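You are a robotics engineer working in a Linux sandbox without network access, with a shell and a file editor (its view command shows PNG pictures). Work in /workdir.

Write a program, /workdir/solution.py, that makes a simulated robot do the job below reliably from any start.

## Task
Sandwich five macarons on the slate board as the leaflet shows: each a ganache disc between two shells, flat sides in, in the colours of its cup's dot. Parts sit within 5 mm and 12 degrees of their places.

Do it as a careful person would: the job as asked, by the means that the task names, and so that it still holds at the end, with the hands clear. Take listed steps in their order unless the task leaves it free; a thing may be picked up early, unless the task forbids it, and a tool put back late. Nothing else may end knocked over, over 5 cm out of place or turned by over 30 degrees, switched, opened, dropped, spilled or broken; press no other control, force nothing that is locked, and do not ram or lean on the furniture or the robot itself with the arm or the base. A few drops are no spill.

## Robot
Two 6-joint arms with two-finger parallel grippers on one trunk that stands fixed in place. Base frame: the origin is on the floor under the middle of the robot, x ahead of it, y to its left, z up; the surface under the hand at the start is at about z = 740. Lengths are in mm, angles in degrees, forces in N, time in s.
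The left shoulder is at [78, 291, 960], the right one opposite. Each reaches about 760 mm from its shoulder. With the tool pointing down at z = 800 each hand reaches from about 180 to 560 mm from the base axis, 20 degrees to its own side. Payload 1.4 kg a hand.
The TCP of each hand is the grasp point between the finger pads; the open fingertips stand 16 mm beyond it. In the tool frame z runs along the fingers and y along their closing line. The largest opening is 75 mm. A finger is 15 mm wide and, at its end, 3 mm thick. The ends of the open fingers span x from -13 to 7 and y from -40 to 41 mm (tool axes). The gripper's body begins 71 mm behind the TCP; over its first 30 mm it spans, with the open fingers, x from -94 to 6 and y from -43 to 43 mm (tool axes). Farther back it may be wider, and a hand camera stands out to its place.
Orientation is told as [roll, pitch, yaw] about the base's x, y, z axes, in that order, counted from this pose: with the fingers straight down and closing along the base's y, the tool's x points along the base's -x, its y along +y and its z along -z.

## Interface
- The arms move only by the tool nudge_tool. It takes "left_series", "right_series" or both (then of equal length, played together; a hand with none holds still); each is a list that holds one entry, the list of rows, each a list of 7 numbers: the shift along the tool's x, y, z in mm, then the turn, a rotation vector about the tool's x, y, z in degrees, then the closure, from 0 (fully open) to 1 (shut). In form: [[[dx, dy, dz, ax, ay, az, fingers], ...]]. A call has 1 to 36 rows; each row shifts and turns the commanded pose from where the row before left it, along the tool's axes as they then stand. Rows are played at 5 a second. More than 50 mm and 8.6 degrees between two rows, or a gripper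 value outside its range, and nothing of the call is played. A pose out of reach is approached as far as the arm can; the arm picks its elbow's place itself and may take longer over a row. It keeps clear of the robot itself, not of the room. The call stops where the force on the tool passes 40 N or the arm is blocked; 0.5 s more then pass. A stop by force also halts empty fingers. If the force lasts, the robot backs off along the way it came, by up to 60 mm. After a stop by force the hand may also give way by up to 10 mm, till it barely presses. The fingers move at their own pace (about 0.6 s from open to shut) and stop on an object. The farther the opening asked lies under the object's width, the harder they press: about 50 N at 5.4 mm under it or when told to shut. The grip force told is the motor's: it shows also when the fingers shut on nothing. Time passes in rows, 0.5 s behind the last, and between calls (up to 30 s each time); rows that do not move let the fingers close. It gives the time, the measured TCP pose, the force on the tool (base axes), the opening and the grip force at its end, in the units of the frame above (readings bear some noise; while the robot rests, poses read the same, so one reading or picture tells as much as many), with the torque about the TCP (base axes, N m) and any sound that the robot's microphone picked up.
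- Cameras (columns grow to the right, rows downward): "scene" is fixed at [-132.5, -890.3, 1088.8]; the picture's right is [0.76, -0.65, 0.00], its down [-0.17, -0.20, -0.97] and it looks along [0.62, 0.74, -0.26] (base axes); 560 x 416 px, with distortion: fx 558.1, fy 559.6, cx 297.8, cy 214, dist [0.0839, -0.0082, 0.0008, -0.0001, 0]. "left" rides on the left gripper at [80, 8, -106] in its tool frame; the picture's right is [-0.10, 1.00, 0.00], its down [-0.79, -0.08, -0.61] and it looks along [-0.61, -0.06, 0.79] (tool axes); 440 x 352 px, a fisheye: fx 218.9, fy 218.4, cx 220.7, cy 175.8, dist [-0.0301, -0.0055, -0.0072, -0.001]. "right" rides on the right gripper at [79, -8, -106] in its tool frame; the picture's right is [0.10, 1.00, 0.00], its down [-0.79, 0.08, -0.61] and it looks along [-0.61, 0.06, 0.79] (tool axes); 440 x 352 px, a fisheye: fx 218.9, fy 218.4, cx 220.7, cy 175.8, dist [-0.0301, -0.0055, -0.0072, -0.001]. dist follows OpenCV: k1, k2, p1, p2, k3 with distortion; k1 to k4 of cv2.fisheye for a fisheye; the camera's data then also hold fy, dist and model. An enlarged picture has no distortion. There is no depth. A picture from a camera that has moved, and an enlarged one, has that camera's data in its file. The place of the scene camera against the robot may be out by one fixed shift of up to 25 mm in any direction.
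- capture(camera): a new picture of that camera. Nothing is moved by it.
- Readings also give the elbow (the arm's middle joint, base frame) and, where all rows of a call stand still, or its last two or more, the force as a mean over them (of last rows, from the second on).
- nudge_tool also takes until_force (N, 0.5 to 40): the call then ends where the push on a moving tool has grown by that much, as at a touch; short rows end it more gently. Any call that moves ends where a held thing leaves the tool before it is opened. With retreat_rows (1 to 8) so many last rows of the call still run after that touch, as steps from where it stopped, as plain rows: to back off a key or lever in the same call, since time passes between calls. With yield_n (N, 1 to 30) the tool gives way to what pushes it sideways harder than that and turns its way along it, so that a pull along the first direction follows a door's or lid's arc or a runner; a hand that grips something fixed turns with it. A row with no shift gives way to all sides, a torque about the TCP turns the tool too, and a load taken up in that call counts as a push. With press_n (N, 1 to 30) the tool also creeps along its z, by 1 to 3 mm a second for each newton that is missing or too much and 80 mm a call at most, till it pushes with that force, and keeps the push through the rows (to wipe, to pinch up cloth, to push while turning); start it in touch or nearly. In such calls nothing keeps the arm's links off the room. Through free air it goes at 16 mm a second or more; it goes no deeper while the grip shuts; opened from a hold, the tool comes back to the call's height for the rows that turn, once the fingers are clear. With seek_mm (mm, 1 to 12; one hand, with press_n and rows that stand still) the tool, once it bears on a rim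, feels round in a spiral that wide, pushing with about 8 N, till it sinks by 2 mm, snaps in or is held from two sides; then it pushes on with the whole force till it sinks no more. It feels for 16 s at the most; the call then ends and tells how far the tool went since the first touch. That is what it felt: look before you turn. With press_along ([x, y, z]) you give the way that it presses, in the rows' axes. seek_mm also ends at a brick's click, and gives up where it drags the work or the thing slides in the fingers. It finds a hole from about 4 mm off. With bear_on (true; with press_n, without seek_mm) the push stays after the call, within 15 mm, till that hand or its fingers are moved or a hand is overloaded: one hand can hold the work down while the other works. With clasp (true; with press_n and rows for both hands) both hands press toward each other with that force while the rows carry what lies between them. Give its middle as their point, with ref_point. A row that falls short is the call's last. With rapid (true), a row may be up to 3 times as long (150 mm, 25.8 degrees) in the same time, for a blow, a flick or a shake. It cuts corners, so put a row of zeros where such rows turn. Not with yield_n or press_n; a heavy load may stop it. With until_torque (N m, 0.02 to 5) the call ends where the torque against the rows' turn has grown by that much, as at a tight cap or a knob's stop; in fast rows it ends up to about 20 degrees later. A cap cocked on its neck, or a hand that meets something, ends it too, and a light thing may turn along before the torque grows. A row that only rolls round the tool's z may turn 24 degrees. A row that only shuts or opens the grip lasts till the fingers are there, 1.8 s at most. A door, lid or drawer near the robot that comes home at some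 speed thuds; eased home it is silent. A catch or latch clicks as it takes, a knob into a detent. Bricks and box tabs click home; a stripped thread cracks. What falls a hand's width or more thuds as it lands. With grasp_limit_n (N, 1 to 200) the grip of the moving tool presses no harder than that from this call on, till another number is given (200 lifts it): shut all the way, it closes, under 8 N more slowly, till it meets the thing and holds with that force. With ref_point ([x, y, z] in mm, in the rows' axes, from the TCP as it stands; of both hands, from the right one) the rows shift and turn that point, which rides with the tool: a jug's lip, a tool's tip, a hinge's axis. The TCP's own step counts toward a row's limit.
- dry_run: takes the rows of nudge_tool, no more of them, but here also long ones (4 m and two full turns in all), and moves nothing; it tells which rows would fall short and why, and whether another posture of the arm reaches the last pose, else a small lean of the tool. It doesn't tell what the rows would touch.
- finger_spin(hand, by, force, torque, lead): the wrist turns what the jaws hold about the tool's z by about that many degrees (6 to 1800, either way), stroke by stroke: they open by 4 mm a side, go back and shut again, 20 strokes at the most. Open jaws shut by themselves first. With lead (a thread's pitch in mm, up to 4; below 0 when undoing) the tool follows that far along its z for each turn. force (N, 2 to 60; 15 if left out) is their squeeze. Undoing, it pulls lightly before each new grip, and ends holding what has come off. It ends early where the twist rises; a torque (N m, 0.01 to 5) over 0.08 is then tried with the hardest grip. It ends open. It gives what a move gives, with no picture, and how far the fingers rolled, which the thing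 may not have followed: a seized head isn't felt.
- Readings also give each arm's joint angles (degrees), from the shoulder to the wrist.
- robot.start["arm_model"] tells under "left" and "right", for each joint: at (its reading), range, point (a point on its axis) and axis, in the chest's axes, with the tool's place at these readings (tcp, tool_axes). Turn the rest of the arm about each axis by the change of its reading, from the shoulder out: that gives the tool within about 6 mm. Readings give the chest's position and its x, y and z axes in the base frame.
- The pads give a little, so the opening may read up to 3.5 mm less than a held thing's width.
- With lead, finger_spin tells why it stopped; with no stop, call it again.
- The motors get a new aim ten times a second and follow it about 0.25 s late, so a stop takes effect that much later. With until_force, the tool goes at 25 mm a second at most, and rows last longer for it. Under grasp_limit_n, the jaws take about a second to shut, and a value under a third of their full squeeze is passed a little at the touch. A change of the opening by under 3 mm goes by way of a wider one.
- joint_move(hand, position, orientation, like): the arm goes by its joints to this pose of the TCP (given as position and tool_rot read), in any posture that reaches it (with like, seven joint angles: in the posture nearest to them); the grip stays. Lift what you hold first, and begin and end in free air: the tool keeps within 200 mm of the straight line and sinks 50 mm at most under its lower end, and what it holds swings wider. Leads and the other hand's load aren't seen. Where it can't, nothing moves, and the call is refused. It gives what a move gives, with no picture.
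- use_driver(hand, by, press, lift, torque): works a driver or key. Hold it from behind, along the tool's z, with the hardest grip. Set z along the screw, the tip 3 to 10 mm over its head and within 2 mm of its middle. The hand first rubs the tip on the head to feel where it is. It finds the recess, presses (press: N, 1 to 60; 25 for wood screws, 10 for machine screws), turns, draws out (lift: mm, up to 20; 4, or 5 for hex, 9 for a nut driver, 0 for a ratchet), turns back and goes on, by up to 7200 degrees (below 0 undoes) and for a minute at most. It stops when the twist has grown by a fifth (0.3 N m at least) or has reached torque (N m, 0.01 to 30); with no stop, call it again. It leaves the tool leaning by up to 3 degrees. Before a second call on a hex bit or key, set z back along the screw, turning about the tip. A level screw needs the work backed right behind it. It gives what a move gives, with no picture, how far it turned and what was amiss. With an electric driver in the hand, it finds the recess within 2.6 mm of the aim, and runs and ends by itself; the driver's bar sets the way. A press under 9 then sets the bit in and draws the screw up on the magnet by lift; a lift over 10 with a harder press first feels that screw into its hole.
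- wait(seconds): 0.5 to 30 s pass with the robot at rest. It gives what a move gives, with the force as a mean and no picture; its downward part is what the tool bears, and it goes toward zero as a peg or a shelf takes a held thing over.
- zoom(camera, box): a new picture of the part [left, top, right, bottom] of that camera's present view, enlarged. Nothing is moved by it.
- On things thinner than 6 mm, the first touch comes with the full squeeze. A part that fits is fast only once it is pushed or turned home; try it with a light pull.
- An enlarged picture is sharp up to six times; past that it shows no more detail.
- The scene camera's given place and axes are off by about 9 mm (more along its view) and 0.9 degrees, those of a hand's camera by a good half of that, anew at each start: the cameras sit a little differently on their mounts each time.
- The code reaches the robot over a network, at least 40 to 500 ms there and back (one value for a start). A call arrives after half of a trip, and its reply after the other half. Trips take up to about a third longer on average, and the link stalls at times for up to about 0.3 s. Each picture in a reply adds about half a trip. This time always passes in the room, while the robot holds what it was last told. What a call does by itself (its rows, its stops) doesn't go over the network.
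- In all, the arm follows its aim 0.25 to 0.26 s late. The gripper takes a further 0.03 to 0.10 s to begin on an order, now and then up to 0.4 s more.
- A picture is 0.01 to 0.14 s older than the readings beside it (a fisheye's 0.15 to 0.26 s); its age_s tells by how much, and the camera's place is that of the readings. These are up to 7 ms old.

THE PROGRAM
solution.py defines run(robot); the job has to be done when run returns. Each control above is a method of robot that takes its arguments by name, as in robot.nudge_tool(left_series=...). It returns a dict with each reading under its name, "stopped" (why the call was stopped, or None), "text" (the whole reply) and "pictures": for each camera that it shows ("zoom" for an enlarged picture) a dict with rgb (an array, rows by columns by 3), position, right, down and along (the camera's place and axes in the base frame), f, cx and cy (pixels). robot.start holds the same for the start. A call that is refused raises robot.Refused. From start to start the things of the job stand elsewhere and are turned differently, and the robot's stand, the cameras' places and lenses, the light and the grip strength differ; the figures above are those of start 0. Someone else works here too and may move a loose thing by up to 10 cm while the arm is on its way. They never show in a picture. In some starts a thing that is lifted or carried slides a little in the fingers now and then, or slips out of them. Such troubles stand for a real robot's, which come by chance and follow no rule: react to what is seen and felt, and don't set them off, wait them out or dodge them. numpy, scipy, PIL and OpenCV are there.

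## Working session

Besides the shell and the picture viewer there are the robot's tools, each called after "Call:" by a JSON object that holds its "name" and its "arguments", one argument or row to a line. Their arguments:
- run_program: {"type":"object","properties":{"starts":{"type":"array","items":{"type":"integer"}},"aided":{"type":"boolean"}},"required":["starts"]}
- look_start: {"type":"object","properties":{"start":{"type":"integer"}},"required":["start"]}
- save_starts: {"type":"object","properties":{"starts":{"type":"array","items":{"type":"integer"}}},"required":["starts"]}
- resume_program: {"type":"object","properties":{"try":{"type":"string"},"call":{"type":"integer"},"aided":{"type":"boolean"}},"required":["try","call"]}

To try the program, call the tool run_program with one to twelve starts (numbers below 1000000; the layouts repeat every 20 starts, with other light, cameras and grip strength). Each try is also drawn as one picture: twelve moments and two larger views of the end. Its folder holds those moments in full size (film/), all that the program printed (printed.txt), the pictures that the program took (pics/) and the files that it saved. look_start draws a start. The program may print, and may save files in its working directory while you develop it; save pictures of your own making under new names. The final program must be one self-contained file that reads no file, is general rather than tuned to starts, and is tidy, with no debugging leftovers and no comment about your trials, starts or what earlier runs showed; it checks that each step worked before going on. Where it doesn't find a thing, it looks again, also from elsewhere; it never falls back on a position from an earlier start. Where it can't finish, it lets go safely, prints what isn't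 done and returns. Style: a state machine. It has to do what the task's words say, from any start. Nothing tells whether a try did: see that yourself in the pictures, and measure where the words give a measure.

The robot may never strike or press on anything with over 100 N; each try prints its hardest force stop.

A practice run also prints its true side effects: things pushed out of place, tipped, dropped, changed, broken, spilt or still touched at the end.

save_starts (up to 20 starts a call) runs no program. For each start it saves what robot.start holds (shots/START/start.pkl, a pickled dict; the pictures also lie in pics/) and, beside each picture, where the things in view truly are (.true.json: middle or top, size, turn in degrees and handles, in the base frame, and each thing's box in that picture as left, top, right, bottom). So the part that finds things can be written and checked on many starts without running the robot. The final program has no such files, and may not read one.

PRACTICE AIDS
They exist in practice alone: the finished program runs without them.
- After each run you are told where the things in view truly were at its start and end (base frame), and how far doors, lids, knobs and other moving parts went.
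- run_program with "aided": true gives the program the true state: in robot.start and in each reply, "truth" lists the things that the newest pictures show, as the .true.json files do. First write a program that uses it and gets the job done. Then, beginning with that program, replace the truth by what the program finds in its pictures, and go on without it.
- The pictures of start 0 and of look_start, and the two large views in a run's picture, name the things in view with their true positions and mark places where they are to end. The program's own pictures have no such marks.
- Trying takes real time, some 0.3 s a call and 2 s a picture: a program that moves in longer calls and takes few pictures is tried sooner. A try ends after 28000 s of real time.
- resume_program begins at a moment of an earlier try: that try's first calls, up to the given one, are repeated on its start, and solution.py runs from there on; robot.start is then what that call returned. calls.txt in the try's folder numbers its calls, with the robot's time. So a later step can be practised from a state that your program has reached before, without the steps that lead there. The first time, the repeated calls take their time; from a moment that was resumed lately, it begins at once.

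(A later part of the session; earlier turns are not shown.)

```bash
cd /workdir && python3 score.py 032_start220 032_start222 032_start223 032_start228 032_start226 032_start227; for r in 220 222 223 228 226 227; do echo "--- $r"; grep -n "FAULT\|leaning\|TURN_OVER\|SWAP" runs/032_start$r/log.txt | cut -c1-220 | head -60; done
```

```text
start220 l1.8>0.6 g0.6>1.5 u1.5>1.5 | l0.3>0.3 g0.9>0.9 u1.5>1.5 | l1.9>1.1 g0.1>0.1 u1.1>1.1 | l0.6>0.6 g1.0>0.4 u0.4>0.4 | l3.5>0.4 g0.4>0.4 u2.2>2.2
start222 l1.0>0.3 g1.7>2.2 u4.5>1.3 | l0.3>0.3 g0.3>1.7 u3.5>1.1 | l0.5>0.9 g1.8>2.7 u2.7>1.0 | l1.6>1.6 g1.3>1.3 u2.2>2.2 | l1.0>3.1 g2.0>1.3 u4.0>2.2
start223 l1.5>1.6 g2.2>2.2 u1.6>1.6 | l2.7>1.2 g1.8>1.8 u0.5>0.5 | l0.8>0.8 g0.8>1.5 u2.7>0.9 | l1.3>0.7 g0.9>0.9 u1.2>1.2 | l2.2>4.2 g - > -  u - > - 
start228 l1.7>1.2 g0.8>0.8 u2.5>2.5 | l1.3>1.1 g1.1>1.1 u0.8>0.8 | l1.0>1.4 g2.3>5.4 u2.8>3.8 | l1.3>1.6 g1.2>1.2 u0.7>0.7 | l1.8>0.9 g2.4>2.4 u2.4>2.4
start226 l1.6>0.8 g1.7>0.8 u1.7>1.7 | l0.3>1.2 g1.2>5.0 u0.8>2.2 | l2.0>0.7 g3.4>4.2 u - > -  | l2.3>1.3 g0.3>0.3 u0.3>0.3 | l1.1>1.1 g1.1>1.1 u1.8>1.8
start227 l1.7>0.4 g1.4>1.4 u2.1>2.1 | l0.8>0.3 g2.1>2.1 u1.4>1.4 | l1.2>0.6 g1.2>1.3 u0.4>0.4 | l0.8>0.7 g1.6>0.7 u - > -  | l0.3>1.2 g1.7>2.9 u0.8>1.3
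--- 220
233:  FAULT drop blue lower shell [ 364.6 -351.4  804.6] from goal 19.196973675064818
662:  FAULT drop vanilla ganache [ 394.8 -261.   804. ] from goal 20.435419188886733
835:  leaning [ 585.2 -681.   758.1] (array([ 584.1, -664.7,  761.3]), array([39.4, -1.4,  0. ]), '0.50 1.00', True) ('TRUE', ([455.0, -531.0, 748.0], 0))
994:  leaning [ 402.5 -233.9  758.1] (array([ 398. , -232.7,  763.5]), array([10.3, -6.8,  0. ]), '1.00 1.00', True) ('TRUE', ([401.0, -233.0, 762.0], 165))
1003:  leaning [ 402.7 -229.7  758.1] (array([ 397.9, -233.7,  764.4]), array([ 9.5, -6.3,  0. ]), '0.98 0.98', True) ('TRUE', ([401.0, -233.0, 762.0], 165))
1009:  leaning [ 402.4 -229.9  758.1] (array([ 398.1, -233.6,  763.8]), array([ 9.4, -6.4,  0. ]), '0.98 0.98', True) ('TRUE', ([401.0, -233.0, 762.0], 165))
1015:  leaning [ 404.1 -228.4  758.1] (array([ 397.8, -233.9,  763.8]), array([ 8.7, -6.4,  0. ]), '1.00 1.00', True) ('TRUE', ([401.0, -233.0, 762.0], 165))
1169:  FAULT flip yellow upper shell True
1190:== TURN_OVER yellow upper shell
1571:  FAULT drop purple upper shell [ 413.6 -271.9  805.8] from goal 38.58096207629528
1578:  leaning [ 422.6 -273.6  758.1] (array([ 428.2, -273.4,  753.8]), array([ 8.6, 26. ,  0. ]), '1.00 1.00', True) ('TRUE', ([432.0, -274.0, 753.0], 25))
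1587:  leaning [ 421.8 -273.4  758.1] (array([ 428.3, -273.7,  753.3]), array([ 8.9, 25.8,  0. ]), '1.00 1.00', True) ('TRUE', ([432.0, -274.0, 753.0], 25))
1593:  leaning [ 421.6 -275.   758.1] (array([ 428.4, -274. ,  753.3]), array([ 8.9, 25.7,  0. ]), '0.96 0.96', True) ('TRUE', ([432.0, -274.0, 753.0], 25))
1599:  leaning [ 420.4 -274.   758.1] (array([ 428.7, -273.9,  753.4]), array([ 8.3, 25.5,  0. ]), '1.00 1.00', True) ('TRUE', ([432.0, -274.0, 753.0], 25))
--- 222
293:  FAULT drop green lower shell [517.6 -89.3 811.2] from goal 39.91994414752706
554:  FAULT drop mango ganache [ 468.2 -114.1  804.3] from goal 37.0103489957261
561:  leaning [ 468.2 -110.3  758.1] (array([ 466.3, -105.4,  770.4]), array([ 28.9, -20.4,   0. ]), '1.00 1.00', True) ('TRUE', ([463.0, -104.0, 769.0], 39))
570:  leaning [ 465.5 -108.9  758.1] (array([ 467.3, -105.2,  769.9]), array([11. , -3.3,  0. ]), '1.00 1.00', True) ('TRUE', ([463.0, -104.0, 769.0], 39))
576:  leaning [ 466.3 -109.7  758.1] (array([ 466.4, -105.9,  771.1]), array([ 8.4, -6.2,  0. ]), '1.00 1.00', True) ('TRUE', ([463.0, -104.0, 769.0], 39))
582:  leaning [ 464.  -110.6  758.1] (array([ 466.8, -105.7,  769.5]), array([ 21.9, -11.4,   0. ]), '0.98 0.98', True) ('TRUE', ([463.0, -104.0, 769.0], 39))
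864:  FAULT flip brown upper shell True
887:== TURN_OVER brown upper shell
921:== SWAP brown upper shell
930:== SWAP brown upper shell
939:== SWAP brown upper shell
1518:  FAULT drop blue upper shell [ 460.7 -338.7  804.3] from goal 39.82554527185771
1776:== TURN_OVER brown upper shell
1809:== SWAP brown upper shell
1846:== TURN_OVER brown upper shell
1877:== SWAP brown upper shell
1902:== TURN_OVER brown upper shell
--- 223
400:  FAULT drop green lower shell [ 418.7 -328.7  805. ] from goal 15.881380007613927
407:  leaning [ 422.5 -327.7  758.1] (array([ 418.1, -327.4,  767.4]), array([-21.1,  -7.5,   0. ]), '0.95 0.96', True) ('TRUE', ([411.0, -327.0, 763.0], 159))
416:  leaning [ 423.  -333.5  758.1] (array([ 421. , -328.5,  762. ]), array([-25.2, -15.9,   0. ]), '1.00 1.00', True) ('TRUE', ([411.0, -327.0, 763.0], 159))
422:  leaning [ 423.7 -333.4  758.1] (array([ 420.8, -327.8,  763. ]), array([-23.9, -11.1,   0. ]), '0.96 0.98', True) ('TRUE', ([411.0, -327.0, 763.0], 159))
428:  leaning [ 426.5 -334.   758.1] (array([ 420.5, -327.6,  763.5]), array([-19.2,  -9.6,   0. ]), '0.93 0.95', True) ('TRUE', ([411.0, -327.0, 763.0], 159))
901:  FAULT drop raspberry ganache [409.6 -40.2 804.1] from goal 35.89394743056596
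1050:  FAULT drop purple upper shell [ 409.5 -151.8  805. ] from goal 36.672586537731476
--- 228
241:  FAULT drop yellow lower shell [287.  -77.7 806.6] from goal 21.799174029473146
248:  leaning [288.6 -73.5 758.1] (array([285.8, -78.6, 772.1]), array([-4.8,  4.1,  0. ]), '1.00 1.00', True) ('TRUE', ([283.0, -74.0, 764.0], 180))
254:  leaning [294.3 -74.  758.1] (array([285.3, -75.8, 768.2]), array([-2.9, -2.8,  0. ]), '0.98 0.98', True) ('TRUE', ([283.0, -74.0, 764.0], 180))
260:  leaning [293.7 -72.2 758.1] (array([288.9, -74.1, 764.3]), array([-20. ,  -0.4,   0. ]), '0.59 1.00', True) ('TRUE', ([283.0, -74.0, 764.0], 180))
271:  leaning [284.  -83.3 758.1] (array([288.1, -72.9, 766.3]), array([ 1.7, -1.6,  0. ]), '0.98 0.98', True) ('TRUE', ([283.0, -74.0, 764.0], 180))
277:  leaning [290.3 -81.6 758.1] (array([287.3, -74. , 765. ]), array([ 2.8, -1. ,  0. ]), '0.98 1.00', True) ('TRUE', ([283.0, -74.0, 764.0], 180))
283:  leaning [289.9 -83.3 758.1] (array([287.7, -74.9, 763.9]), array([ 1.4, -0.4,  0. ]), '0.96 0.98', True) ('TRUE', ([283.0, -74.0, 764.0], 180))
806:  FAULT drop mango ganache [287.  -96.2 805.5] from goal 26.04162414234323
813:  leaning [ 282.7 -102.2  758.1] (array([287.3, -99. , 765.9]), array([ 4. , -8.5,  0. ]), '0.95 0.95', True) ('TRUE', ([283.0, -96.0, 763.0], 16))
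822:  leaning [ 284.  -101.9  758.1] (array([289. , -96.9, 764.2]), array([ 3.6, -7.9,  0. ]), '0.98 0.98', True) ('TRUE', ([283.0, -96.0, 763.0], 16))
828:  leaning [ 283.5 -100.3  758.1] (array([289.3, -96.2, 763.4]), array([ 3.2, -7.5,  0. ]), '0.93 0.93', True) ('TRUE', ([283.0, -96.0, 763.0], 16))
834:  leaning [282.6 -98.7 758.1] (array([288.9, -96.1, 763.5]), array([ 2. , -7.3,  0. ]), '0.98 0.98', True) ('TRUE', ([283.0, -96.0, 763.0], 16))
944:  leaning [318.5 -74.5 758.1] (array([315. , -78.7, 763. ]), array([ 2.4, -9.4,  0. ]), '0.98 0.98', True) ('TRUE', ([310.0, -77.0, 761.0], 170))
953:  leaning [318.2 -76.6 758.1] (array([315.2, -78.4, 763.2]), array([  2.7, -10. ,   0. ]), '1.00 1.00', True) ('TRUE', ([310.0, -77.0, 761.0], 170))
959:  leaning [318.5 -74.9 758.1] (array([315.1, -77.9, 763. ]), array([ 2.7, -9.3,  0. ]), '1.00 1.00', True) ('TRUE', ([310.0, -77.0, 761.0], 170))
965:  leaning [320.8 -75.4 758.1] (array([314.6, -77.9, 763.2]), array([ 1.4, -8.2,  0. ]), '1.00 1.00', True) ('TRUE', ([310.0, -77.0, 761.0], 170))
1140:  FAULT flip yellow upper shell True
1161:== TURN_OVER yellow upper shell
1587:  FAULT drop brown upper shell [ 332.2 -180.2  805.8] from goal 32.42287675898328
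--- 226
333:  FAULT drop green lower shell [ 304.  -254.3  805.6] from goal 44.46723188233432
350:== SWAP green lower shell
456:== SWAP green lower shell
951:  FAULT drop raspberry ganache [207.8 -51.8 806.4] from goal 49.28435068258245
1165:  FAULT flip green upper shell True
1184:== TURN_OVER green upper shell
1214:== SWAP green upper shell
1223:== SWAP green upper shell
1232:== SWAP green upper shell
1368:  FAULT drop purple upper shell [ 303.  -183.2  804.8] from goal 21.997440988227222
1378:  leaning [ 321.1 -194.9  758.1] (array([ 320.4, -195.3,  765.7]), array([-53.1,   9.4,   0. ]), '0.66 0.90', True) ('TRUE', ([310.0, -173.0, 759.0], 180))
1387:  leaning [ 316.5 -190.7  758.1] (array([ 317.8, -188.8,  757.4]), array([-53.6,   4.8,   0. ]), '0.55 0.86', True) ('TRUE', ([333.0, -210.0, 770.0], 130))
1467:== TURN_OVER green upper shell
1576:  leaning [ 331.3 -251.2  758.1] (array([ 321.1, -251.3,  770.8]), array([44.8, 15. ,  0. ]), '0.91 0.93', True) ('TRUE', ([328.0, -236.0, 759.0], 180))
1585:  leaning [ 320.1 -260.4  758.1] (array([ 320.4, -252.3,  770.4]), array([45. , 13.7,  0. ]), '0.98 0.98', True) ('TRUE', ([328.0, -236.0, 759.0], 180))
1591:  leaning [ 323.9 -262.6  758.1] (array([ 320.5, -252.3,  770.4]), array([44.6, 13.7,  0. ]), '0.95 0.95', True) ('TRUE', ([328.0, -236.0, 759.0], 180))
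1597:  leaning [ 324.4 -265.2  758.1] (array([ 320.9, -253.2,  769.7]), array([42.8, 13.6,  0. ]), '0.75 0.98', True) ('TRUE', ([328.0, -236.0, 759.0], 180))
--- 227
160:  FAULT drop yellow lower shell [ 458.4 -176.6  805.1] from goal 26.645359302496328
745:  FAULT drop caramel ganache [ 421.7 -327.1  804.4] from goal 33.42032155326514
752:  leaning [ 423.7 -327.1  758.1] (array([ 436.2, -326.8,  755.9]), array([  2.7, -17.1,   0. ]), '0.68 1.00', True) ('TRUE', ([425.0, -322.0, 763.0], 17))
761:  leaning [ 422.2 -325.9  758.1] (array([ 433.7, -326. ,  763.5]), array([ 8.7, -4.7,  0. ]), '1.00 1.00', True) ('TRUE', ([425.0, -322.0, 763.0], 17))
767:  leaning [ 422.1 -326.2  758.1] (array([ 433.2, -325.6,  763.3]), array([  6.3, -12. ,   0. ]), '1.00 1.00', True) ('TRUE', ([425.0, -322.0, 763.0], 17))
773:  leaning [ 423.  -325.9  758.1] (array([ 432. , -326.6,  764.4]), array([ 12.1, -11.3,   0. ]), '0.98 1.00', True) ('TRUE', ([425.0, -322.0, 763.0], 17))
991:  FAULT flip purple upper shell True
1012:== TURN_OVER purple upper shell
1046:== SWAP purple upper shell
1055:== SWAP purple upper shell
1064:== SWAP purple upper shell
1355:  FAULT drop brown upper shell [ 448.6 -330.5  805.9] from goal 24.264958224312064
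1362:  leaning [ 454.2 -344.8  758.1] (array([ 450. , -346. ,  772.8]), array([-47.9, -10.5,   0. ]), '0.62 0.88', True) ('TRUE', ([442.0, -346.0, 770.0], 131))
1371:  leaning [ 445.4 -347.7  758.1] (array([ 450.7, -348.5,  770.7]), array([-23.4,  11.3,   0. ]), '0.55 0.94', True) ('TRUE', ([442.0, -346.0, 770.0], 131))
1377:  leaning [ 446.7 -348.8  758.1] (array([ 450.8, -348.3,  771.4]), array([-20.3,  18.1,   0. ]), '0.45 1.00', True) ('TRUE', ([442.0, -346.0, 770.0], 131))
1378:  leaning [ 594.7 -426.8  758.1] (array([ 593.1, -438.4,  748.2]), array([ 21.3, -24. ,   0. ]), '0.45 0.45', True) ('TRUE', ([442.0, -346.0, 770.0], 131))
1385:  leaning [ 454.3 -345.1  758.1] (array([ 451.3, -346.3,  771.3]), array([-52.5, -12. ,   0. ]), '0.59 0.85', True) ('TRUE', ([442.0, -346.0, 770.0], 131))
1394:  leaning [ 447.5 -350.3  758.1] (array([ 450.9, -346.7,  774.5]), array([-37.4,  -4.9,   0. ]), '0.57 0.89', True) ('TRUE', ([442.0, -346.0, 770.0], 131))
1400:  leaning [ 446.2 -350.1  758.1] (array([ 451.2, -349.4,  770.4]), array([-23.4,  15. ,   0. ]), '0.39 1.00', True) ('TRUE', ([442.0, -346.0, 770.0], 131))
1407:  leaning [ 456.  -345.7  758.1] (array([ 451. , -346.4,  771.9]), array([-53.1, -11.2,   0. ]), '0.57 0.82', True) ('TRUE', ([442.0, -346.0, 770.0], 131))
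1416:  leaning [ 447.1 -348.6  758.1] (array([ 451.2, -349.4,  774.4]), array([-14.8,  -1.9,   0. ]), '0.68 1.00', True) ('TRUE', ([442.0, -346.0, 770.0], 131))
1422:  leaning [ 449.1 -348.4  758.1] (array([ 449.8, -348.7,  775.3]), array([-12.7, -16.8,   0. ]), '0.68 0.97', True) ('TRUE', ([442.0, -346.0, 770.0], 131))
1428:  leaning [ 451.  -347.8  758.1] (array([ 450.8, -348.8,  771.3]), array([-33.5, -14.7,   0. ]), '0.62 0.97', True) ('TRUE', ([442.0, -346.0, 770.0], 131))
1474:== SWAP brown upper shell
1483:== SWAP brown upper shell
1492:== SWAP brown upper shell
1835:== TURN_OVER purple upper shell
1958:  leaning [ 469.3 -402.3  758.1] (array([ 464.7, -389.2,  763.9]), array([  3.8, -10.9,   0. ]), '0.57 1.00', True) ('TRUE', ([450.0, -369.0, 759.0], 180))
1967:  leaning [ 477.4 -398.6  758.1] (array([ 466.3, -386. ,  768.5]), array([ 5.4, -6.5,  0. ]), '0.59 1.00', True) ('TRUE', ([451.0, -382.0, 778.0], 0))
1973:  leaning [ 476.1 -399.1  758.1] (array([ 469.2, -386.1,  764. ]), array([ 1.4, -9.1,  0. ]), '0.55 0.94', True) ('TRUE', ([451.0, -382.0, 778.0], 0))
1979:  leaning [ 480.8 -397.3  758.1] (array([ 464.6, -386. ,  772. ]), array([ 3.2, -2. ,  0. ]), '0.75 0.95', True) ('TRUE', ([451.0, -382.0, 778.0], 0))
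2085:  leaning [ 479.7 -399.3  758.1] (array([ 461. , -384.7,  770.5]), array([-4.6, -1.3,  0. ]), '1.00 1.00', True) ('TRUE', ([452.0, -380.0, 770.0], 5))
```

```bash
cd /workdir && sed -n 895,960p runs/032_start223/log.txt | cut -c1-230
```

```text
   to [ 473.5 -479.4  805. ] -23 16 miss [-2.5  0.9 -1.8]
== CARRY raspberry ganache
 move r 20 {} t 494.6 F [-1.0, -2.0, 0.4] w 36.6 10.4  
   to [409. -40. 805.] 33 15 miss [ 0.7 -0.3  1.4]
 move r 2 {'grasp_limit_n': 10} t 495.8 F [0.7, 0.7, 1.8] w 47.7 0.2  
 move r 2 {'grasp_limit_n': 10} t 499.4 F [0.3, -0.5, 0.7] w 0.0 0.1  
  FAULT drop raspberry ganache [409.6 -40.2 804.1] from goal 35.89394743056596
== SEEK_PART raspberry ganache
 move r 3 {} t 500.6 F [-2.1, -2.0, 0.0] w 75.0 0.1  
   to [409.6 -40.2 855. ] 37 10 miss [0.6 1.3 2.5]
 pic 333 capture right
  obs [] 7 drift [1.3 1.7 0.7] z [ 1.2  0.4  3.9 -0.8 -1.4 -1.5 -0.7]
  board 6 of 7 [-0.5 -0.2 -0. ] [0.6 0.2 0. ]
  find raspberry ganache [409.3 -44.5 749. ] 1.45 0.23
== CHOOSE raspberry ganache
== CHOOSE raspberry ganache
  plan yellow upper shell right 25.0 None 1.388888888888889
== APPROACH yellow upper shell
 move r 7 {} t 508.9 F [-1.8, -3.3, 0.3] w 54.0 0.0  
   to [418.7 146.9 805. ] 51 25 miss [ 1.4 -1.7  0.1]
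 pic 335 zoom right
  obs ['greu -1.0', 'yelu -0.4', 'puru -1.0', 'brou -0.1', 'bluu -0.3'] 5 drift [-0.8  0.3  0.1] z [-1.9 -0.9 -0.7 -1.2  0. ]
  side -1.0
 move r 5 {} t 511.0 F [-0.7, 0.5, -0.1] w 54.0 0.1  
   to [417.7 146.5 760.6] 51 25 miss [-2.8 -0.6 -2.7]
 pic 337 zoom right
  obs ['greu -1.0', 'yelu -1.0', 'puru -1.0', 'bluu -0.3'] 4 drift [ 0.1 -0.7 -0.3] z [ 0.4 -1.4  0.2 -0.9]
== GRASP yellow upper shell
 move r 3 {'until_force': 12} t 512.5 F [-1.6, -3.5, 0.6] w 54.0 0.2  
   to [417.6 147.3 749.7] 51 25 miss [-0.4  1.2  1.9]
 move r 2 {'until_force': 12} t 513.6 F [0.1, -0.7, 1.5] w 54.0 0.1  
   to [417.6 147.3 746.7] 51 25 miss [0.6 2.  0.8]
 move r 3 {'until_force': 12} t 514.8 F [2.7, 2.1, 4.3] w 54.0 0.1  
   to [417.6 147.3 745.7] 51 25 miss [ 0.4  1.1 -0.7]
 move r 2 {'grasp_limit_n': 10} t 516.8 F [-2.0, -1.7, 1.4] w 38.7 12.6  
 move r 6 {} t 518.6 F [1.7, 1.5, -1.3] w 38.7 12.7  
   to [417.8 148.4 805. ] 51 25 miss [-0.8 -0.6 -0.2]
== CARRY yellow upper shell
 move r 17 {} t 522.7 F [-1.5, 0.6, 0.5] w 38.7 12.6  
   to [ 417.9 -250.3  805. ] 8 25 miss [-1.2 -1.2  0.4]
== AIM yellow upper shell
 pic 344 zoom right
  obs [] 9 drift [-0.1  0.4 -0.6] z [ 1.2  0.8  2.2 -0.3 -1.2 -3.2  0.1 -1.5 -0.4]
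  board 7 of 9 [-0.2  0.1  0.1] [1.  0.4 0.2]
  below [ 0.8 -0.9  0.2] ('TRUE', (array([ 1.4, -1.1, -0.4]), 0))
  held [-4.  -0.  -4.3] miss [0.3 0.2 3.2] 0.70 0.93 0
== CLOSE_IN yellow upper shell
 move r 3 {} t 524.3 F [-0.9, 0.1, -0.2] w 38.7 13.1  
   to [ 419.5 -249.4  783.8] 8 25 miss [-0.4 -0.6 -0.8]
 pic 346 zoom right
  obs [] 8 drift [0.8 0.2 0.2] z [ 1.1  1.9  0.7 -0.2 -0.3 -0.4 -0.2 -0.6]
  board 8 of 8 [-0.1 -0.   0.1] [0.4 0.2 0.2]
  held [-2.4  0.1 -3.1] miss [-0.7  0.   1.2] 0.73 0.93 0
== SET_DOWN yellow upper shell
 move r 2 {'until_force': 12} t 525.7 F [-0.4, 0.0, 1.6] w 38.7 12.8  
   to [ 419.5 -249.2  777.8] 8 25 miss [ 0.2 -0.3 -0.2]
 move r 2 {'until_force': 12} t 526.7 F [0.1, -1.0, 1.8] w 38.7 13.1  
   to [ 419.5 -249.2  774.8] 8 25 miss [-0.   0.1  1.1]
 move r 2 {'until_force': 12} t 527.7 F [-0.9, -1.0, 0.6] w 38.7 13.4  
   to [ 419.5 -249.2  774.8] 8 25 miss [-0.3  1.2 -0.2]
 pic 350 zoom right
  obs [] 7 drift [ 0.5 -0.9 -0.1] z [ 1.3  1.6 -1.1 -0.1 -0.2 -0.3 -1.3]
  board 7 of 7 [-0.1 -0.   0.1] [0.4 0.2 0.2]
  held [-2.4  0.  -3.1] miss [-1.9  0.3  2.6] 0.75 0.98 0
  rests [1.3 0.5 0.2] by grip [0.9 0.4 0.4] ('TRUE', (array([ 0.4, -0.1,  1.4]), 1))
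== RELEASE yellow upper shell
```

```bash
cd /workdir && sed -n '1430,1510p' runs/032_start227/log.txt | cut -c1-200; echo ...; grep -n "^==\|plan\|side" runs/032_start227/log.txt | sed -n '/^149[0-9]/,$p' | cut -c1-150 | tr '\n' ';' | cut -c1-9000
```

```text
 move r 5 {'until_force': 12} t 801.6 F [-0.1, 0.4, 0.7] w 52.9 0.1  
   to [ 448.9 -344.2  768.3] -67 5 miss [ 1.1 -0.   0.5]
 move r 2 {'until_force': 12} t 802.7 F [-0.5, 0.0, 0.8] w 52.9 0.1  
   to [ 448.9 -344.2  765.3] -67 5 miss [ 0.2  0.4 -0.5]
 move r 2 {'grasp_limit_n': 10} t 804.8 F [1.3, -0.3, -0.5] w 39.8 13.7  
 move r 4 {} t 806.4 F [0.0, 0.0, -0.9] w 39.8 13.8  
   to [ 448.3 -343.4  805. ] -67 5 miss [-0.1  0.3  0.8]
== CARRY brown upper shell
 move r 21 {} t 811.3 F [-2.8, 1.9, 0.0] w 39.8 13.7  
   to [ 405.8 -579.8  805. ] -39 5 miss [-0.5 -0.4 -0.1]
== AIM brown upper shell
 pic 510 zoom right
  obs ['puru 1.0'] 1 drift [0.3 0.3 0.1] z [-0.7]
  held [-6.5  0.  -7. ] miss [-2.1 -0.4  7. ] 0.36 0.91 0
== CLOSE_IN brown upper shell
 move r 6 {} t 813.6 F [-0.4, -0.2, 0.7] w 39.8 14.0  
   to [ 407.  -579.9  752.3] -39 5 miss [1.4 0.  1.6]
 pic 512 zoom right
  obs ['puru 1.0'] 1 drift [0.3 0.  0.3] z [-1.4]
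  held [-5.5 -0.7 -6.2] miss [-6.3  1.5 -1.6] 0.36 1.00 5
== SET_DOWN brown upper shell
 move r 3 {'until_force': 12} t 815.9 F [2.1, -0.7, 4.3] w 39.9 10.8  
   to [ 404.3 -578.   743.8] -39 5 miss [ 7.  -6.1  2.4]
 move r 4 {'until_force': 12} t 817.5 F [3.3, -2.4, 14.0] w 39.9 10.1  
   to [ 404.3 -578.   740.8] -39 5 miss [ 6.2 -4.4  3.1]
 pic 515 zoom right
  obs ['puru 1.0'] 1 drift [ 0.9 -0.7  0.5] z [-1.]
  held [-9.  -0.5 -8.4] miss [ 2.4  0.2 -1.7] 0.62 0.92 0
  rests [ 4.9 -3.6  5.3] by grip [ 5.1 -3.8  5. ] ('TRUE', (array([ -0.6,   0.5, -18.6]), 180))
== RELEASE brown upper shell
 move r 2 {'grasp_limit_n': 10} t 819.2 F [0.0, -1.8, 11.0] w 51.0 0.3  
 move r 6 {} t 821.2 F [-0.5, -0.5, -1.7] w 50.9 0.0  
   to [ 409.3 -582.2  805. ] -39 6 miss [-7.4  7.4 -6.1]
== CHECK brown upper shell
 pic 518 zoom right
  obs ['puru 1.0', 'brou 0.0'] 2 drift [-0.9 -0.9 -0.4] z [0.6 3.9]
== CHOOSE brown upper shell
  plan brown upper shell right 15.0 None 0.0
== APPROACH brown upper shell
 move r 4 {} t 823.5 F [1.6, -1.2, -0.2] w 53.9 0.0  
   to [ 417.4 -587.9  805. ] -39 15 miss [-1.4  1.6  2.1]
 pic 520 zoom right
  obs ['puru 1.0', 'brou 0.0'] 2 drift [-1.1 -0.6 -0.5] z [-0.4  2.5]
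  side 1.0
== SWAP brown upper shell
== CHOOSE brown upper shell
  plan brown upper shell right 15.0 None 0.4444444444444444
== APPROACH brown upper shell
 move r 7 {} t 826.2 F [0.0, 0.3, -0.3] w 53.9 0.0  
   to [ 419.4 -586.7  805. ] -69 15 miss [ 0.5 -0.4  2.1]
 pic 522 zoom right
  obs ['brou 1.0'] 1 drift [ 0.7 -0.1  0.1] z [4.5]
  side 1.0
== SWAP brown upper shell
== CHOOSE brown upper shell
  plan brown upper shell right 15.0 None 0.4444444444444444
== APPROACH brown upper shell
 move r 12 {} t 830.1 F [-1.1, 2.4, 0.8] w 53.9 0.0  
   to [ 415.8 -589.   805. ] -9 15 miss [-0.8  0.7 -0.6]
 pic 524 zoom right
  obs ['puru 1.0', 'brou 1.0'] 2 drift [-0.4 -0.5  0.1] z [-1.4  1. ]
  side 1.0
== SWAP brown upper shell
== CHOOSE brown upper shell
  plan brown upper shell right 15.0 [ 478.3 -569.7  749. ] 2.9444444444444446
== APPROACH brown upper shell
 move r 2 {} t 833.1 F [1.7, -1.9, 0.1] w 53.9 0.1  
   to [ 415.8 -587.2  805. ] -9 15 miss [-0.4  0.6 -1.1]
 pic 526 zoom right
  obs ['puru 1.0', 'brou 1.0'] 2 drift [-0.5 -0.8 -0.1] z [-0.6 -1.2]
  side 1.0
  ledge 37.000000000000014
== CHOOSE brown upper shell
  plan brown upper shell right 15.0 [ 478.3 -569.7  749. ] 3.023990678314206
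== APPROACH brown upper shell
 move r 2 {} t 836.6 F [2.7, -1.4, -1.2] w 53.9 0.1  
   to [ 414.4 -586.5  805. ] -9 15 miss [-0.5  0.8 -0.6]
 pic 528 zoom right
  obs ['puru 1.0', 'brou 1.0'] 2 drift [-0.3 -0.5  0.1] z [-1.2 -1.6]
  side 1.0
 move r 5 {} t 838.8 F [0.0, 0.9, 0.9] w 53.9 0.0  
...
1491:  side 1.0;1492:== SWAP brown upper shell;1493:== CHOOSE brown upper shell;1494:  plan brown upper shell right 15.0 [ 478.3 -569.7  749. ] 2.9444444444444446;1495:== APPROACH brown upper shell;1500:  side 1.0;1502:== CHOOSE brown upper shell;1503:  plan brown upper shell right 15.0 [ 478.3 -569.7  749. ] 3.023990678314206;1504:== APPROACH brown upper shell;1509:  side 1.0;1514:== GRASP brown upper shell;1524:== CARRY brown upper shell;1527:== AIM brown upper shell;1531:== CLOSE_IN brown upper shell;1537:== SET_DOWN brown upper shell;1546:== RELEASE brown upper shell;1550:== CHECK brown upper shell;1553:== CHOOSE brown upper shell;1554:  plan brown upper shell right 15.0 [ 463.4 -505.5  749. ] 2.5;1555:== APPROACH brown upper shell;1560:  side 1.0;1565:== GRASP brown upper shell;1573:== CARRY brown upper shell;1576:== AIM brown upper shell;1580:== CLOSE_IN brown upper shell;1586:== SET_DOWN brown upper shell;1595:== RELEASE brown upper shell;1599:== CHECK brown upper shell;1602:== CHOOSE brown upper shell;1603:  plan brown upper shell right 15.0 [ 478.3 -569.7  749. ] 2.5;1604:== APPROACH brown upper shell;1609:  side 1.0;1614:== GRASP brown upper shell;1622:== CARRY brown upper shell;1625:== AIM brown upper shell;1629:== CLOSE_IN brown upper shell;1635:== SET_DOWN brown upper shell;1644:== RELEASE brown upper shell;1648:== CHECK brown upper shell;1651:== CHOOSE brown upper shell;1652:  plan brown upper shell right 15.0 [ 463.4 -505.5  749. ] 2.5;1653:== APPROACH brown upper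 shell;1658:  side 1.0;1663:== GRASP brown upper shell;1671:== CARRY brown upper shell;1674:== AIM brown upper shell;1678:== CLOSE_IN brown upper shell;1684:== SET_DOWN brown upper shell;1693:== RELEASE brown upper shell;1697:== CHECK brown upper shell;1700:== CHOOSE brown upper shell;1701:  plan brown upper shell right 15.0 [ 478.3 -569.7  749. ] 2.5;1702:== APPROACH brown upper shell;1707:  side 1.0;1712:== GRASP brown upper shell;1722:== CARRY brown upper shell;1725:== AIM brown upper shell;1729:== CLOSE_IN brown upper shell;1735:== SET_DOWN brown upper shell;1744:== RELEASE brown upper shell;1748:== CHECK brown upper shell;1751:== CHOOSE brown upper shell;1752:  plan brown upper shell right 15.0 [ 463.4 -505.5  749. ] 2.5;1753:== APPROACH brown upper shell;1758:  side 1.0;1763:== GRASP brown upper shell;1773:== CARRY brown upper shell;1776:== AIM brown upper shell;1780:== CLOSE_IN brown upper shell;1786:== SET_DOWN brown upper shell;1795:== RELEASE brown upper shell;1799:== CHECK brown upper shell;1802:== CHOOSE brown upper shell;1803:  plan brown upper shell right 15.0 [ 478.3 -569.7  749. ] 2.5;1804:== CHOOSE brown upper shell;1805:  plan purple upper shell right 45.0 [ 398.1 -518.7  749. ] 31.129849714848284;1806:== APPROACH purple upper shell;1811:  side 1.0;1813:== CHOOSE purple upper shell;1814:  plan purple upper shell right 45.0 [ 398.1 -518.7  749. ] 31.165824504572143;1815:== APPROACH purple upper shell;1820:  side 1.0;1825:== GRASP purple upper shell;1835:== TURN_OVER purple upper shell;1851:== SEEK_PART purple upper shell;1860:== CHOOSE purple upper shell;1861:  plan purple upper shell right 15.0 None 0.4444444444444444;1862:== APPROACH purple upper shell;1867:  side -0.0019346184642424075;1872:== GRASP purple upper shell;1882:== CARRY purple upper shell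;1885:== AIM purple upper shell;1891:== CLOSE_IN purple upper shell;1898:== SET_DOWN purple upper shell;1908:== RELEASE purple upper shell;1912:== CHECK purple upper shell;1917:== CHOOSE purple upper shell;1918:== INSPECT purple upper shell;1921:== CHECK green upper shell;1926:== CHOOSE green upper shell;1927:== INSPECT green upper shell;1930:== CHECK yellow upper shell;1935:== CHOOSE yellow upper shell;1936:== INSPECT yellow upper shell;1939:== CHECK purple upper shell;1944:== CHOOSE purple upper shell;1945:== INSPECT purple upper shell;1948:== CHECK blue upper shell;1952:== SEEK_PART blue upper shell;1959:== CHOOSE blue upper shell;1960:  plan blue upper shell right 15.0 [ 478.3 -569.7  749. ] 2.822950660008367;1961:== STRADDLE blue upper shell;1980:== GRASP blue upper shell;1988:== CARRY blue upper shell;1991:== AIM blue upper shell;1995:== CLOSE_IN blue upper shell;2001:== SET_DOWN blue upper shell;2010:== RELEASE blue upper shell;2014:== CHECK blue upper shell;2017:== CHOOSE blue upper shell;2018:  plan blue upper shell right 15.0 None 0.0;2019:== APPROACH blue upper shell;2024:  side -1.0;2029:== GRASP blue upper shell;2037:== CARRY blue upper shell;2040:== AIM blue upper shell;2045:== TURN_BACK blue upper shell;2046:== CARRY blue upper shell;2049:== AIM blue upper shell;2053:== CLOSE_IN blue upper shell;2059:== SET_DOWN blue upper shell;2070:== RELEASE blue upper shell;2074:== CHECK blue upper shell;2077:== CHOOSE blue upper shell;2078:  plan raspberry ganache right 15.0 None 0.0;2079:== APPROACH raspberry ganache;2086:== SEEK_PART raspberry ganache;2093:== CHOOSE raspberry ganache;2094:  plan raspberry ganache right 15.0 None 0.8888888888888888;2095:== APPROACH raspberry ganache;2101:  side 0.12811550941137306;2107:== GRASP raspberry ganache;2117:== CARRY raspberry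 ganache;2120:== AIM raspberry ganache;2126:== CLOSE_IN raspberry ganache;2133:== SET_DOWN raspberry ganache;2147:== CLOSE_IN raspberry ganache;2154:== SET_DOWN raspberry ganache;2166:== RELEASE raspberry ganache;2170:== CHECK raspberry ganache;2175:== CHOOSE raspberry ganache;2176:  plan blue upper shell right 15.0 None 0.4444444444444444;2177:== APPROACH blue upper shell;2182:  side -0.7664527217762251;2187:== GRASP blue upper shell;2197:== CARRY blue upper shell;2200:== AIM blue upper shell;2206:== CLOSE_IN blue upper shell;2213:== SET_DOWN blue upper shell;2223:== RELEASE blue upper shell;2227:== CHECK blue upper shell;2232:== CHOOSE blue upper shell;2233:== INSPECT blue upper shell;2234:== WIND_UP blue upper shell;
```

```bash
cd /workdir && cat story.py | head -30; grep -n "purple upper" runs/032_start228/log.txt | head -40 | cut -c1-100 | tr '\n' ';'; echo; grep -n "below\|check\|rests" runs/032_start228/log.txt | tail -32 | cut -c1-170
```

```text
# log lines of the episodes (CHOOSE to CHOOSE) that match, with the truth of that colour at each picture
from lib import *
np.set_printoptions(precision=0)
run,pat=sys.argv[1:3]; sel=eval('slice(%s)'%sys.argv[3]) if len(sys.argv)>3 else slice(None)
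run=run.replace('_','_start'); R=records(run); L=open(f'runs/{run}/log.txt').read().split('== CHOOSE')
E=[e for e in L if '\n  plan '+pat in e][sel]
for e in E:
    for l in e.splitlines()[1:]:
        if l.startswith(' pic'):
            T=[t for t in R[int(l.split()[1])][2].get('truth',[]) if t['name'].startswith(pat.split()[0])]
            l+=' '+' '.join('%s t%d'%(np.array(t['centre']),t['tilt']) for t in T)
        if l.startswith('  board') or l.startswith('  held '): continue
        if l.startswith('  obs'): l=l.split('drift')[0]
        print(l.replace("{'until_force': 12}",'uf').replace("{'grasp_limit_n': 10}",'grip').replace('{} ','')[:170])
72:  find purple upper shell [411.5 218.5 749. ] 0.45 -1.00;1309:  plan purple upper shell left 15.0 None 0.0;1310:== APPROACH purple upper shell;1320:== GRASP purple upper shell;1330:== CARRY purple upper shell;1333:== AIM purple upper shell;1339:== CLOSE_IN purple upper shell;1346:== SET_DOWN purple upper shell;1356:== RELEASE purple upper shell;1360:== CHECK purple upper shell;1365:== CHOOSE purple upper shell;1366:  plan purple upper shell right 15.0 None 0.0;1369:== APPROACH purple upper shell;1381:== GRASP purple upper shell;1389:== CARRY purple upper shell;1392:== AIM purple upper shell;1397:== TURN_BACK purple upper shell;1398:== CARRY purple upper shell;1401:== AIM purple upper shell;1405:== CLOSE_IN purple upper shell;1411:== SET_DOWN purple upper shell;1420:== RELEASE purple upper shell;1424:== CHECK purple upper shell;1427:== CHOOSE purple upper shell;1504:  plan purple upper shell right 15.0 None 0.0;1505:== APPROACH purple upper shell;1515:== GRASP purple upper shell;1523:== CARRY purple upper shell;1526:== AIM purple upper shell;1532:== CLOSE_IN purple upper shell;1539:== SET_DOWN purple upper shell;1549:==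 RELEASE purple upper shell;1553:== CHECK purple upper shell;1558:== CHOOSE purple upper shell;1790:== CHECK purple upper shell;1795:== CHOOSE purple upper shell;1796:  plan purple upper shell right 15.0 None 0.0;1797:== APPROACH purple upper shell;1809:== GRASP purple upper shell;1819:== CARRY purple upper shell;
1239:  rests [-0.3 -0.1  1.7] by grip [-0.   0.2  1.3] ('TRUE', (array([0.7, 0.2, 0.4]), 0))
1248:  check [0.6 0.4 0.2] -1.0 ('TRUE', (array([0.7, 0.2, 0.4]), 0))
1280:  below [-0.9  0.7 -0.1] ('TRUE', (array([ 0.2,  0.8, -0.4]), 0))
1298:  rests [ 0.4 -0.3  0.7] by grip [ 0.4 -0.3  0.7] ('TRUE', (array([ 2.2, -1.2,  0.4]), 0))
1307:  check [ 1.  -0.9  0.2] -0.6465764862838423 ('TRUE', (array([ 2.2, -1.2,  0.4]), 0))
1337:  below [2.8 0.8 0.2] ('TRUE', (array([ 2.2, -0.4, -0.4]), 0))
1355:  rests [-1.2 -0.2  0.7] by grip [-1.2 -0.2  0.7] ('TRUE', (array([-0.8, -1.4,  0.4]), 0))
1364:  check [2.5 2.  0.2] -1.0 ('TRUE', (array([2.2, 1.6, 0.4]), 0))
1396:  below [5.6 2.6 0.3] ('TRUE', (array([ 6.2,  2.6, -0.4]), 0))
1419:  rests [-0.1  0.2  1.3] by grip [-0.1  0.1  1.3] ('TRUE', (array([ -0.8,  -0.4, -18.6]), 180))
1456:  below [0.3 0.7 0.2] ('TRUE', (array([-0.8, -0.4, -0.7]), 180))
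1474:  rests [1.2 2.5 0.4] by grip [0.  1.7 1.8] ('TRUE', (array([ 2.2,  2.6, -0.4]), 1))
1493:  rests [-0.1 -0.7  0.6] by grip [-0.8 -1.2  1.5] ('TRUE', (array([ 0.2, -0.4, -0.4]), 1))
1502:  check [ 0.5 -0.6  0.3] 0.0 ('TRUE', (array([ 0.2, -0.4, -0.4]), 0))
1530:  below [ 0.5 -0.6  0.3] ('TRUE', (array([ 0.2, -0.4, -0.4]), 0))
1548:  rests [-1.3 -0.9 -0. ] by grip [-0.9 -0.7 -0.4] ('TRUE', (array([-0.8, -1.4,  0.4]), 0))
1557:  check [-0.7 -0.4  0. ] -0.33332335291985576 ('TRUE', (array([-0.8, -1.4,  0.4]), 0))
1628:  below [ 1.3 -0.3  0. ] ('TRUE', (array([ 0.7, -1. , -0.4]), 0))
1646:  rests [1.3 0.7 1. ] by grip [1.3 0.7 0.9] ('TRUE', (array([0.7, 0. , 1.4]), 0))
1655:  check [ 1.6  0.9 -0.2] -0.7203934504036775 ('TRUE', (array([0.7, 0. , 0.4]), 0))
1701:  rests [-0.2  0.6  1.9] by grip [-0.   0.5  1.7] ('TRUE', (array([ -0.7,  -0.6, -18.6]), 180))
1740:  below [-0.6 -0.4  0.2] ('TRUE', (array([-1.7, -1.6, -0.4]), 0))
1758:  rests [ 0.8 -0.9  0.1] by grip [ 0.6 -0.9  0.2] ('TRUE', (array([-1.7, -1.6,  0.4]), 0))
1767:  check [-0.1 -0.5  0. ] -0.7891625173718868 ('TRUE', (array([-1.7, -1.6,  0.4]), 0))
1776:  check [ 1.2 -1.   0.2] -1.0 ('TRUE', (array([ 2.2, -1.2,  0.4]), 0))
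1785:  check [0.8 0.7 0.2] -1.0 ('TRUE', (array([0.7, 0.2, 0.4]), 0))
1794:  check [-0.9  3.4  0.1] -0.9419251364240699 ('TRUE', (array([-0.8,  2.6,  0.4]), 0))
1826:  below [-1.8  3.4  0.3] ('TRUE', (array([-1.8,  3.6, -0.4]), 0))
1844:  rests [-0.1  0.3  1.2] by grip [0.  0.3 1.1] ('TRUE', (array([-0.8, -0.4,  1.4]), 1))
1853:  check [-1.9  3.  -0.1] -0.4273694478762089 ('TRUE', (array([-2.8,  2.6,  0.4]), 2))
1862:  check [ 1.8  1.2 -0.2] -0.8111953588818752 ('TRUE', (array([0.7, 0. , 0.4]), 0))
1871:  check [-0.2 -0.6  0.1] -1.0 ('TRUE', (array([-1.7, -1.6,  0.4]), 0))
```

```bash
cd /workdir && sed -n '1745,1960p' runs/032_start222/log.txt | grep -v "^ move\|^ pic" | cut -c1-170
```

```text
   to [ 500.2 -345.4  805. ] -6 15 miss [-0.   0.4 -0.8]
  obs ['bluu -1.0'] 6 drift [-0.1 -0.3 -0.3] z [ 2.6  1.7 -0.3  0.1  0.5  0.3]
  board 5 of 5 [-0.  -0.   0.1] [0.1 0.2 0.1]
== CHECK blue upper shell
  obs ['bluu -1.0'] 6 drift [ 0.3  0.  -0.3] z [ 3.9  1.6 -0.3  0.1  0.3  0.3]
  board 5 of 5 [-0.  -0.   0.1] [0.1 0.2 0.1]
  check [ 2.2 -1.1  1.8] -0.7387721422185326 ('TRUE', (array([ 2. , -0.7,  1.4]), 6))
== CHOOSE blue upper shell
  plan brown upper shell left 45.0 [342.6 189.1 749. ] 25.29737819625344
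   to [ 265. -443.  965.] -35 0 miss [-1.  -0.4 -0.9]
== APPROACH brown upper shell
   to [335.2 118.9 805. ] -33 45 miss [-0.6  3.  -2.5]
  obs ['brou 1.0'] 2 drift [-0.7 -0.6 -0.3] z [-1.4  0.5]
  side 1.0
   to [337.6 117.7 796.3] -33 45 miss [-0.3 -0.4 -0.7]
  obs ['brou 1.0'] 1 drift [ 0.2 -0.6  0.7] z [0.5]
== GRASP brown upper shell
   to [336.2 118.2 753. ] -33 45 miss [0.5 0.4 0.8]
   to [336.2 118.2 750. ] -33 45 miss [ 1.2 -0.3 -1.2]
   to [337.9 116.1 805. ] -34 45 miss [ 1.9 -0.1  2.3]
== TURN_OVER brown upper shell
   to [316.1 199.5 815. ] -21 -35 miss [ 0.4 -0.5 -2.6]
  obs [] 0 drift [0. 0. 0.] z []
   to [316.1 199.5 777.7] -21 -35 miss [-2.3  0.8  1.1]
  obs [] 0 drift [0. 0. 0.] z []
   to [316.1 199.5 762.7] -21 -35 miss [ 0.9  0.2 -0. ]
   to [353.3 184.9 748.2] -21 -35 miss [-9.   3.4  9.9]
== SEEK_PART brown upper shell
   to [349.5 186.8 805. ] -22 -36 miss [ 15.4  -4.9 -17.6]
   to [349.5 186.8 855. ] -21 10 miss [ 0.4 -0.9  0.8]
  obs [] 5 drift [-0.2 -0.  -0.1] z [-0.8  0.7 -0.9  2.9  4.6]
  board 5 of 5 [0.1 0.1 0. ] [0.4 0.5 0. ]
  find brown upper shell [327.7 189.7 749. ] 1.62 0.00
== CHOOSE brown upper shell
  plan brown upper shell right 20.0 None 0.34778285796432845
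   to [203. 505. 965.] 55 0 miss [-1.8 -1.7 -0.4]
== APPROACH brown upper shell
   to [326.1 186.8 805. ] 61 20 miss [-1.2  1.1  1.4]
  obs ['brou 0.0'] 1 drift [ 0.  -0.  -0.2] z [3.5]
  side 1.0
== SWAP brown upper shell
== CHOOSE brown upper shell
  plan brown upper shell left 45.0 [342.6 189.1 749. ] 25.312935635482106
   to [ 265. -443.  965.] -35 0 miss [0.5 0.5 1.5]
== APPROACH brown upper shell
   to [324.  193.7 805. ] -37 45 miss [-1.8  1.6  1.4]
  obs ['brou 1.0'] 5 drift [0.4 0.3 0.1] z [-0.7 -0.4  0.9  1.3  0.7]
  board 3 of 4 [-0.8  0.6  0. ] [0.5 0.4 0. ]
  side 1.0
  ledge 24.99999999999998
== CHOOSE brown upper shell
  plan brown upper shell left 45.0 [342.6 189.1 749. ] 25.3368257598024
== APPROACH brown upper shell
   to [324.3 191.1 805. ] -37 45 miss [-0.3  0.2 -0. ]
  obs ['brou 1.0'] 9 drift [ 0.2  0.2 -0. ] z [-1.  -0.3 -0.3  0.4  0.7  1.4  0.4  0.5  0.7]
  board 6 of 8 [-0.2  0.3  0. ] [0.6 0.8 0. ]
  side 1.0
   to [324.5 190.9 797. ] -37 45 miss [0.  0.2 0.5]
  obs ['brou 1.0'] 7 drift [-0.3  0.1 -0.4] z [-0.9 -1.3  0.2  0.9  0.1 -0.4 -0.3]
  board 6 of 6 [-0.1 -0.  -0. ] [0.4 0.6 0.1]
== GRASP brown upper shell
   to [325.  190.8 753.2] -37 45 miss [-0.5  0.6 -0.3]
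   to [325.  190.8 750.2] -37 45 miss [-0.   0.5 -0.2]
   to [325.  190.8 749.2] -37 45 miss [-1.  -0.3 -1. ]
   to [327.1 190.2 805. ] -37 45 miss [ 0.6 -1.   3. ]
== TURN_OVER brown upper shell
   to [315.8 199.6 815. ] -21 -35 miss [ 0.8 -0.2 -1.8]
  obs [] 0 drift [0. 0. 0.] z []
   to [315.8 199.6 778.3] -21 -35 miss [-1.5  1.1  0.5]
  obs [] 0 drift [0. 0. 0.] z []
   to [315.8 199.6 763.3] -21 -35 miss [-0.7 -0.   0.1]
   to [353.1 185.  748.8] -21 -35 miss [-10.    4.2  12.7]
== SEEK_PART brown upper shell
   to [350.3 186.  805. ] -21 -36 miss [ 10.9  -3.4 -11.6]
   to [350.3 186.  855. ] -21 10 miss [ 1.6 -1.4  0.5]
  obs [] 5 drift [-0.2  0.  -0.1] z [-0.3 -0.8 -0.9  2.2  2.1]
  board 5 of 5 [0.1 0.4 0. ] [0.6 1.4 0. ]
  find brown upper shell [325.6 201.1 749. ] 1.64 0.00
== CHOOSE brown upper shell
  plan brown upper shell left 15.0 [395.1 110.6 749. ] 2.5
== APPROACH brown upper shell
   to [322.  202.5 805. ] -20 15 miss [-2.   0.   0.9]
  obs ['brou 0.0'] 1 drift [-0.   0.  -0.2] z [4.4]
  side 1.0
== SWAP brown upper shell
== CHOOSE brown upper shell
  plan brown upper shell left 45.0 [342.6 189.1 749. ] 25.306712879777166
== APPROACH brown upper shell
   to [329.6 200.5 805. ] -35 45 miss [ 0.7  2.2 -0. ]
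  obs ['brou 1.0'] 8 drift [ 0.2 -0.2  0.1] z [-0.  -0.9 -1.1  0.5  0.5 -0.6 -1.1 -0.6]
  board 5 of 7 [ 0.9 -1.  -0. ] [0.9 0.8 0. ]
  side 1.0
   to [324.6 202.3 797.5] -35 45 miss [-0.9 -0.2 -1.8]
  obs ['brou 1.0'] 5 drift [ 0.  0. -0.] z [-0.4  1.   1.1  0.1 -0.5]
  board 4 of 4 [-0. -0.  0.] [0.3 0.4 0. ]
== GRASP brown upper shell
   to [324.5 200.4 753.9] -35 45 miss [-1.3 -0.5 -0.4]
   to [324.5 200.4 750.9] -35 45 miss [0.5 0.1 0.3]
   to [324.5 200.4 749.9] -35 45 miss [0.7 0.2 0. ]
   to [325.7 200.3 805. ] -35 46 miss [ 2.7 -0.6  2.8]
== TURN_OVER brown upper shell
   to [315.5 199.7 815. ] -21 -35 miss [-0.8 -0.  -3. ]
  obs [] 0 drift [0. 0. 0.] z []
   to [315.5 199.7 779.1] -21 -35 miss [-3.   0.7  0.3]
  obs [] 0 drift [0. 0. 0.] z []
   to [315.5 199.7 764.1] -21 -35 miss [ 0.1  0.2 -0.1]
   to [352.7 185.1 749.6] -21 -35 miss [-19.9   8.5   7.1]
== SEEK_PART brown upper shell
   to [335.5 192.7 805. ] -22 -35 miss [ 0.8 -0.2 -0.6]
   to [335.5 192.7 855. ] -21 10 miss [0.9 1.3 1.3]
  obs [] 4 drift [-0.1 -0.1  0. ] z [0.5 0.1 3.4 1.5]
  board 4 of 4 [ 0.2 -0.   0. ] [0.4 0.4 0. ]
  find brown upper shell [309.8 182.8 749. ] 1.43 -0.12
== CHOOSE brown upper shell
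  plan brown upper shell right 20.0 None 0.34722222222222227
   to [203. 505. 965.] 55 0 miss [ 1.7 -1.5 -0.8]
== APPROACH brown upper shell
   to [308.3 179.9 805. ] 63 20 miss [ 7.1 -0.8  1.5]
  obs ['brou -0.1'] 1 drift [ 0.  -0.  -0.1] z [2.1]
  side -1.0
   to [307.3 181.6 759.2] 63 20 miss [-0.8  1.   0.4]
  obs ['brou -1.0'] 1 drift [-0.   0.2  0. ] z [1.3]
== GRASP brown upper shell
   to [307.1 180.8 749.1] 63 20 miss [-0.6 -0.5 -1. ]
   to [307.1 180.8 746.1] 63 20 miss [-1.1 -1.3 -0.8]
   to [307.6 181.1 805. ] 63 20 miss [-1.5 -2.4 -1.6]
== CARRY brown upper shell
   to [ 493.3 -279.2  805. ] 3 20 miss [3.8 1.9 2.4]
== AIM brown upper shell
  obs [] 9 drift [ 0.  -0.   0.1] z [-0.4  1.5  0.7  0.1 -0.3 -0.5  0.1  0.2  0.2]
  board 9 of 9 [-0.1  0.1  0. ] [0.2 0.2 0.1]
  below [-1.2 -0.9  0.3] ('TRUE', (array([-1.2, -0.4, -0.4]), 0))
  held [-4.4  0.  -3.7] miss [ 0.1 -0.2 -2.3] 0.75 1.00 0
== CLOSE_IN brown upper shell
   to [ 492.8 -277.6  781.4] 3 20 miss [-1.1  1.1 -0.6]
  obs [] 8 drift [-0.1 -0.1 -0. ] z [-1.7 -0.4  0.2 -0.1 -0.3  0.1  0.5  0. ]
```

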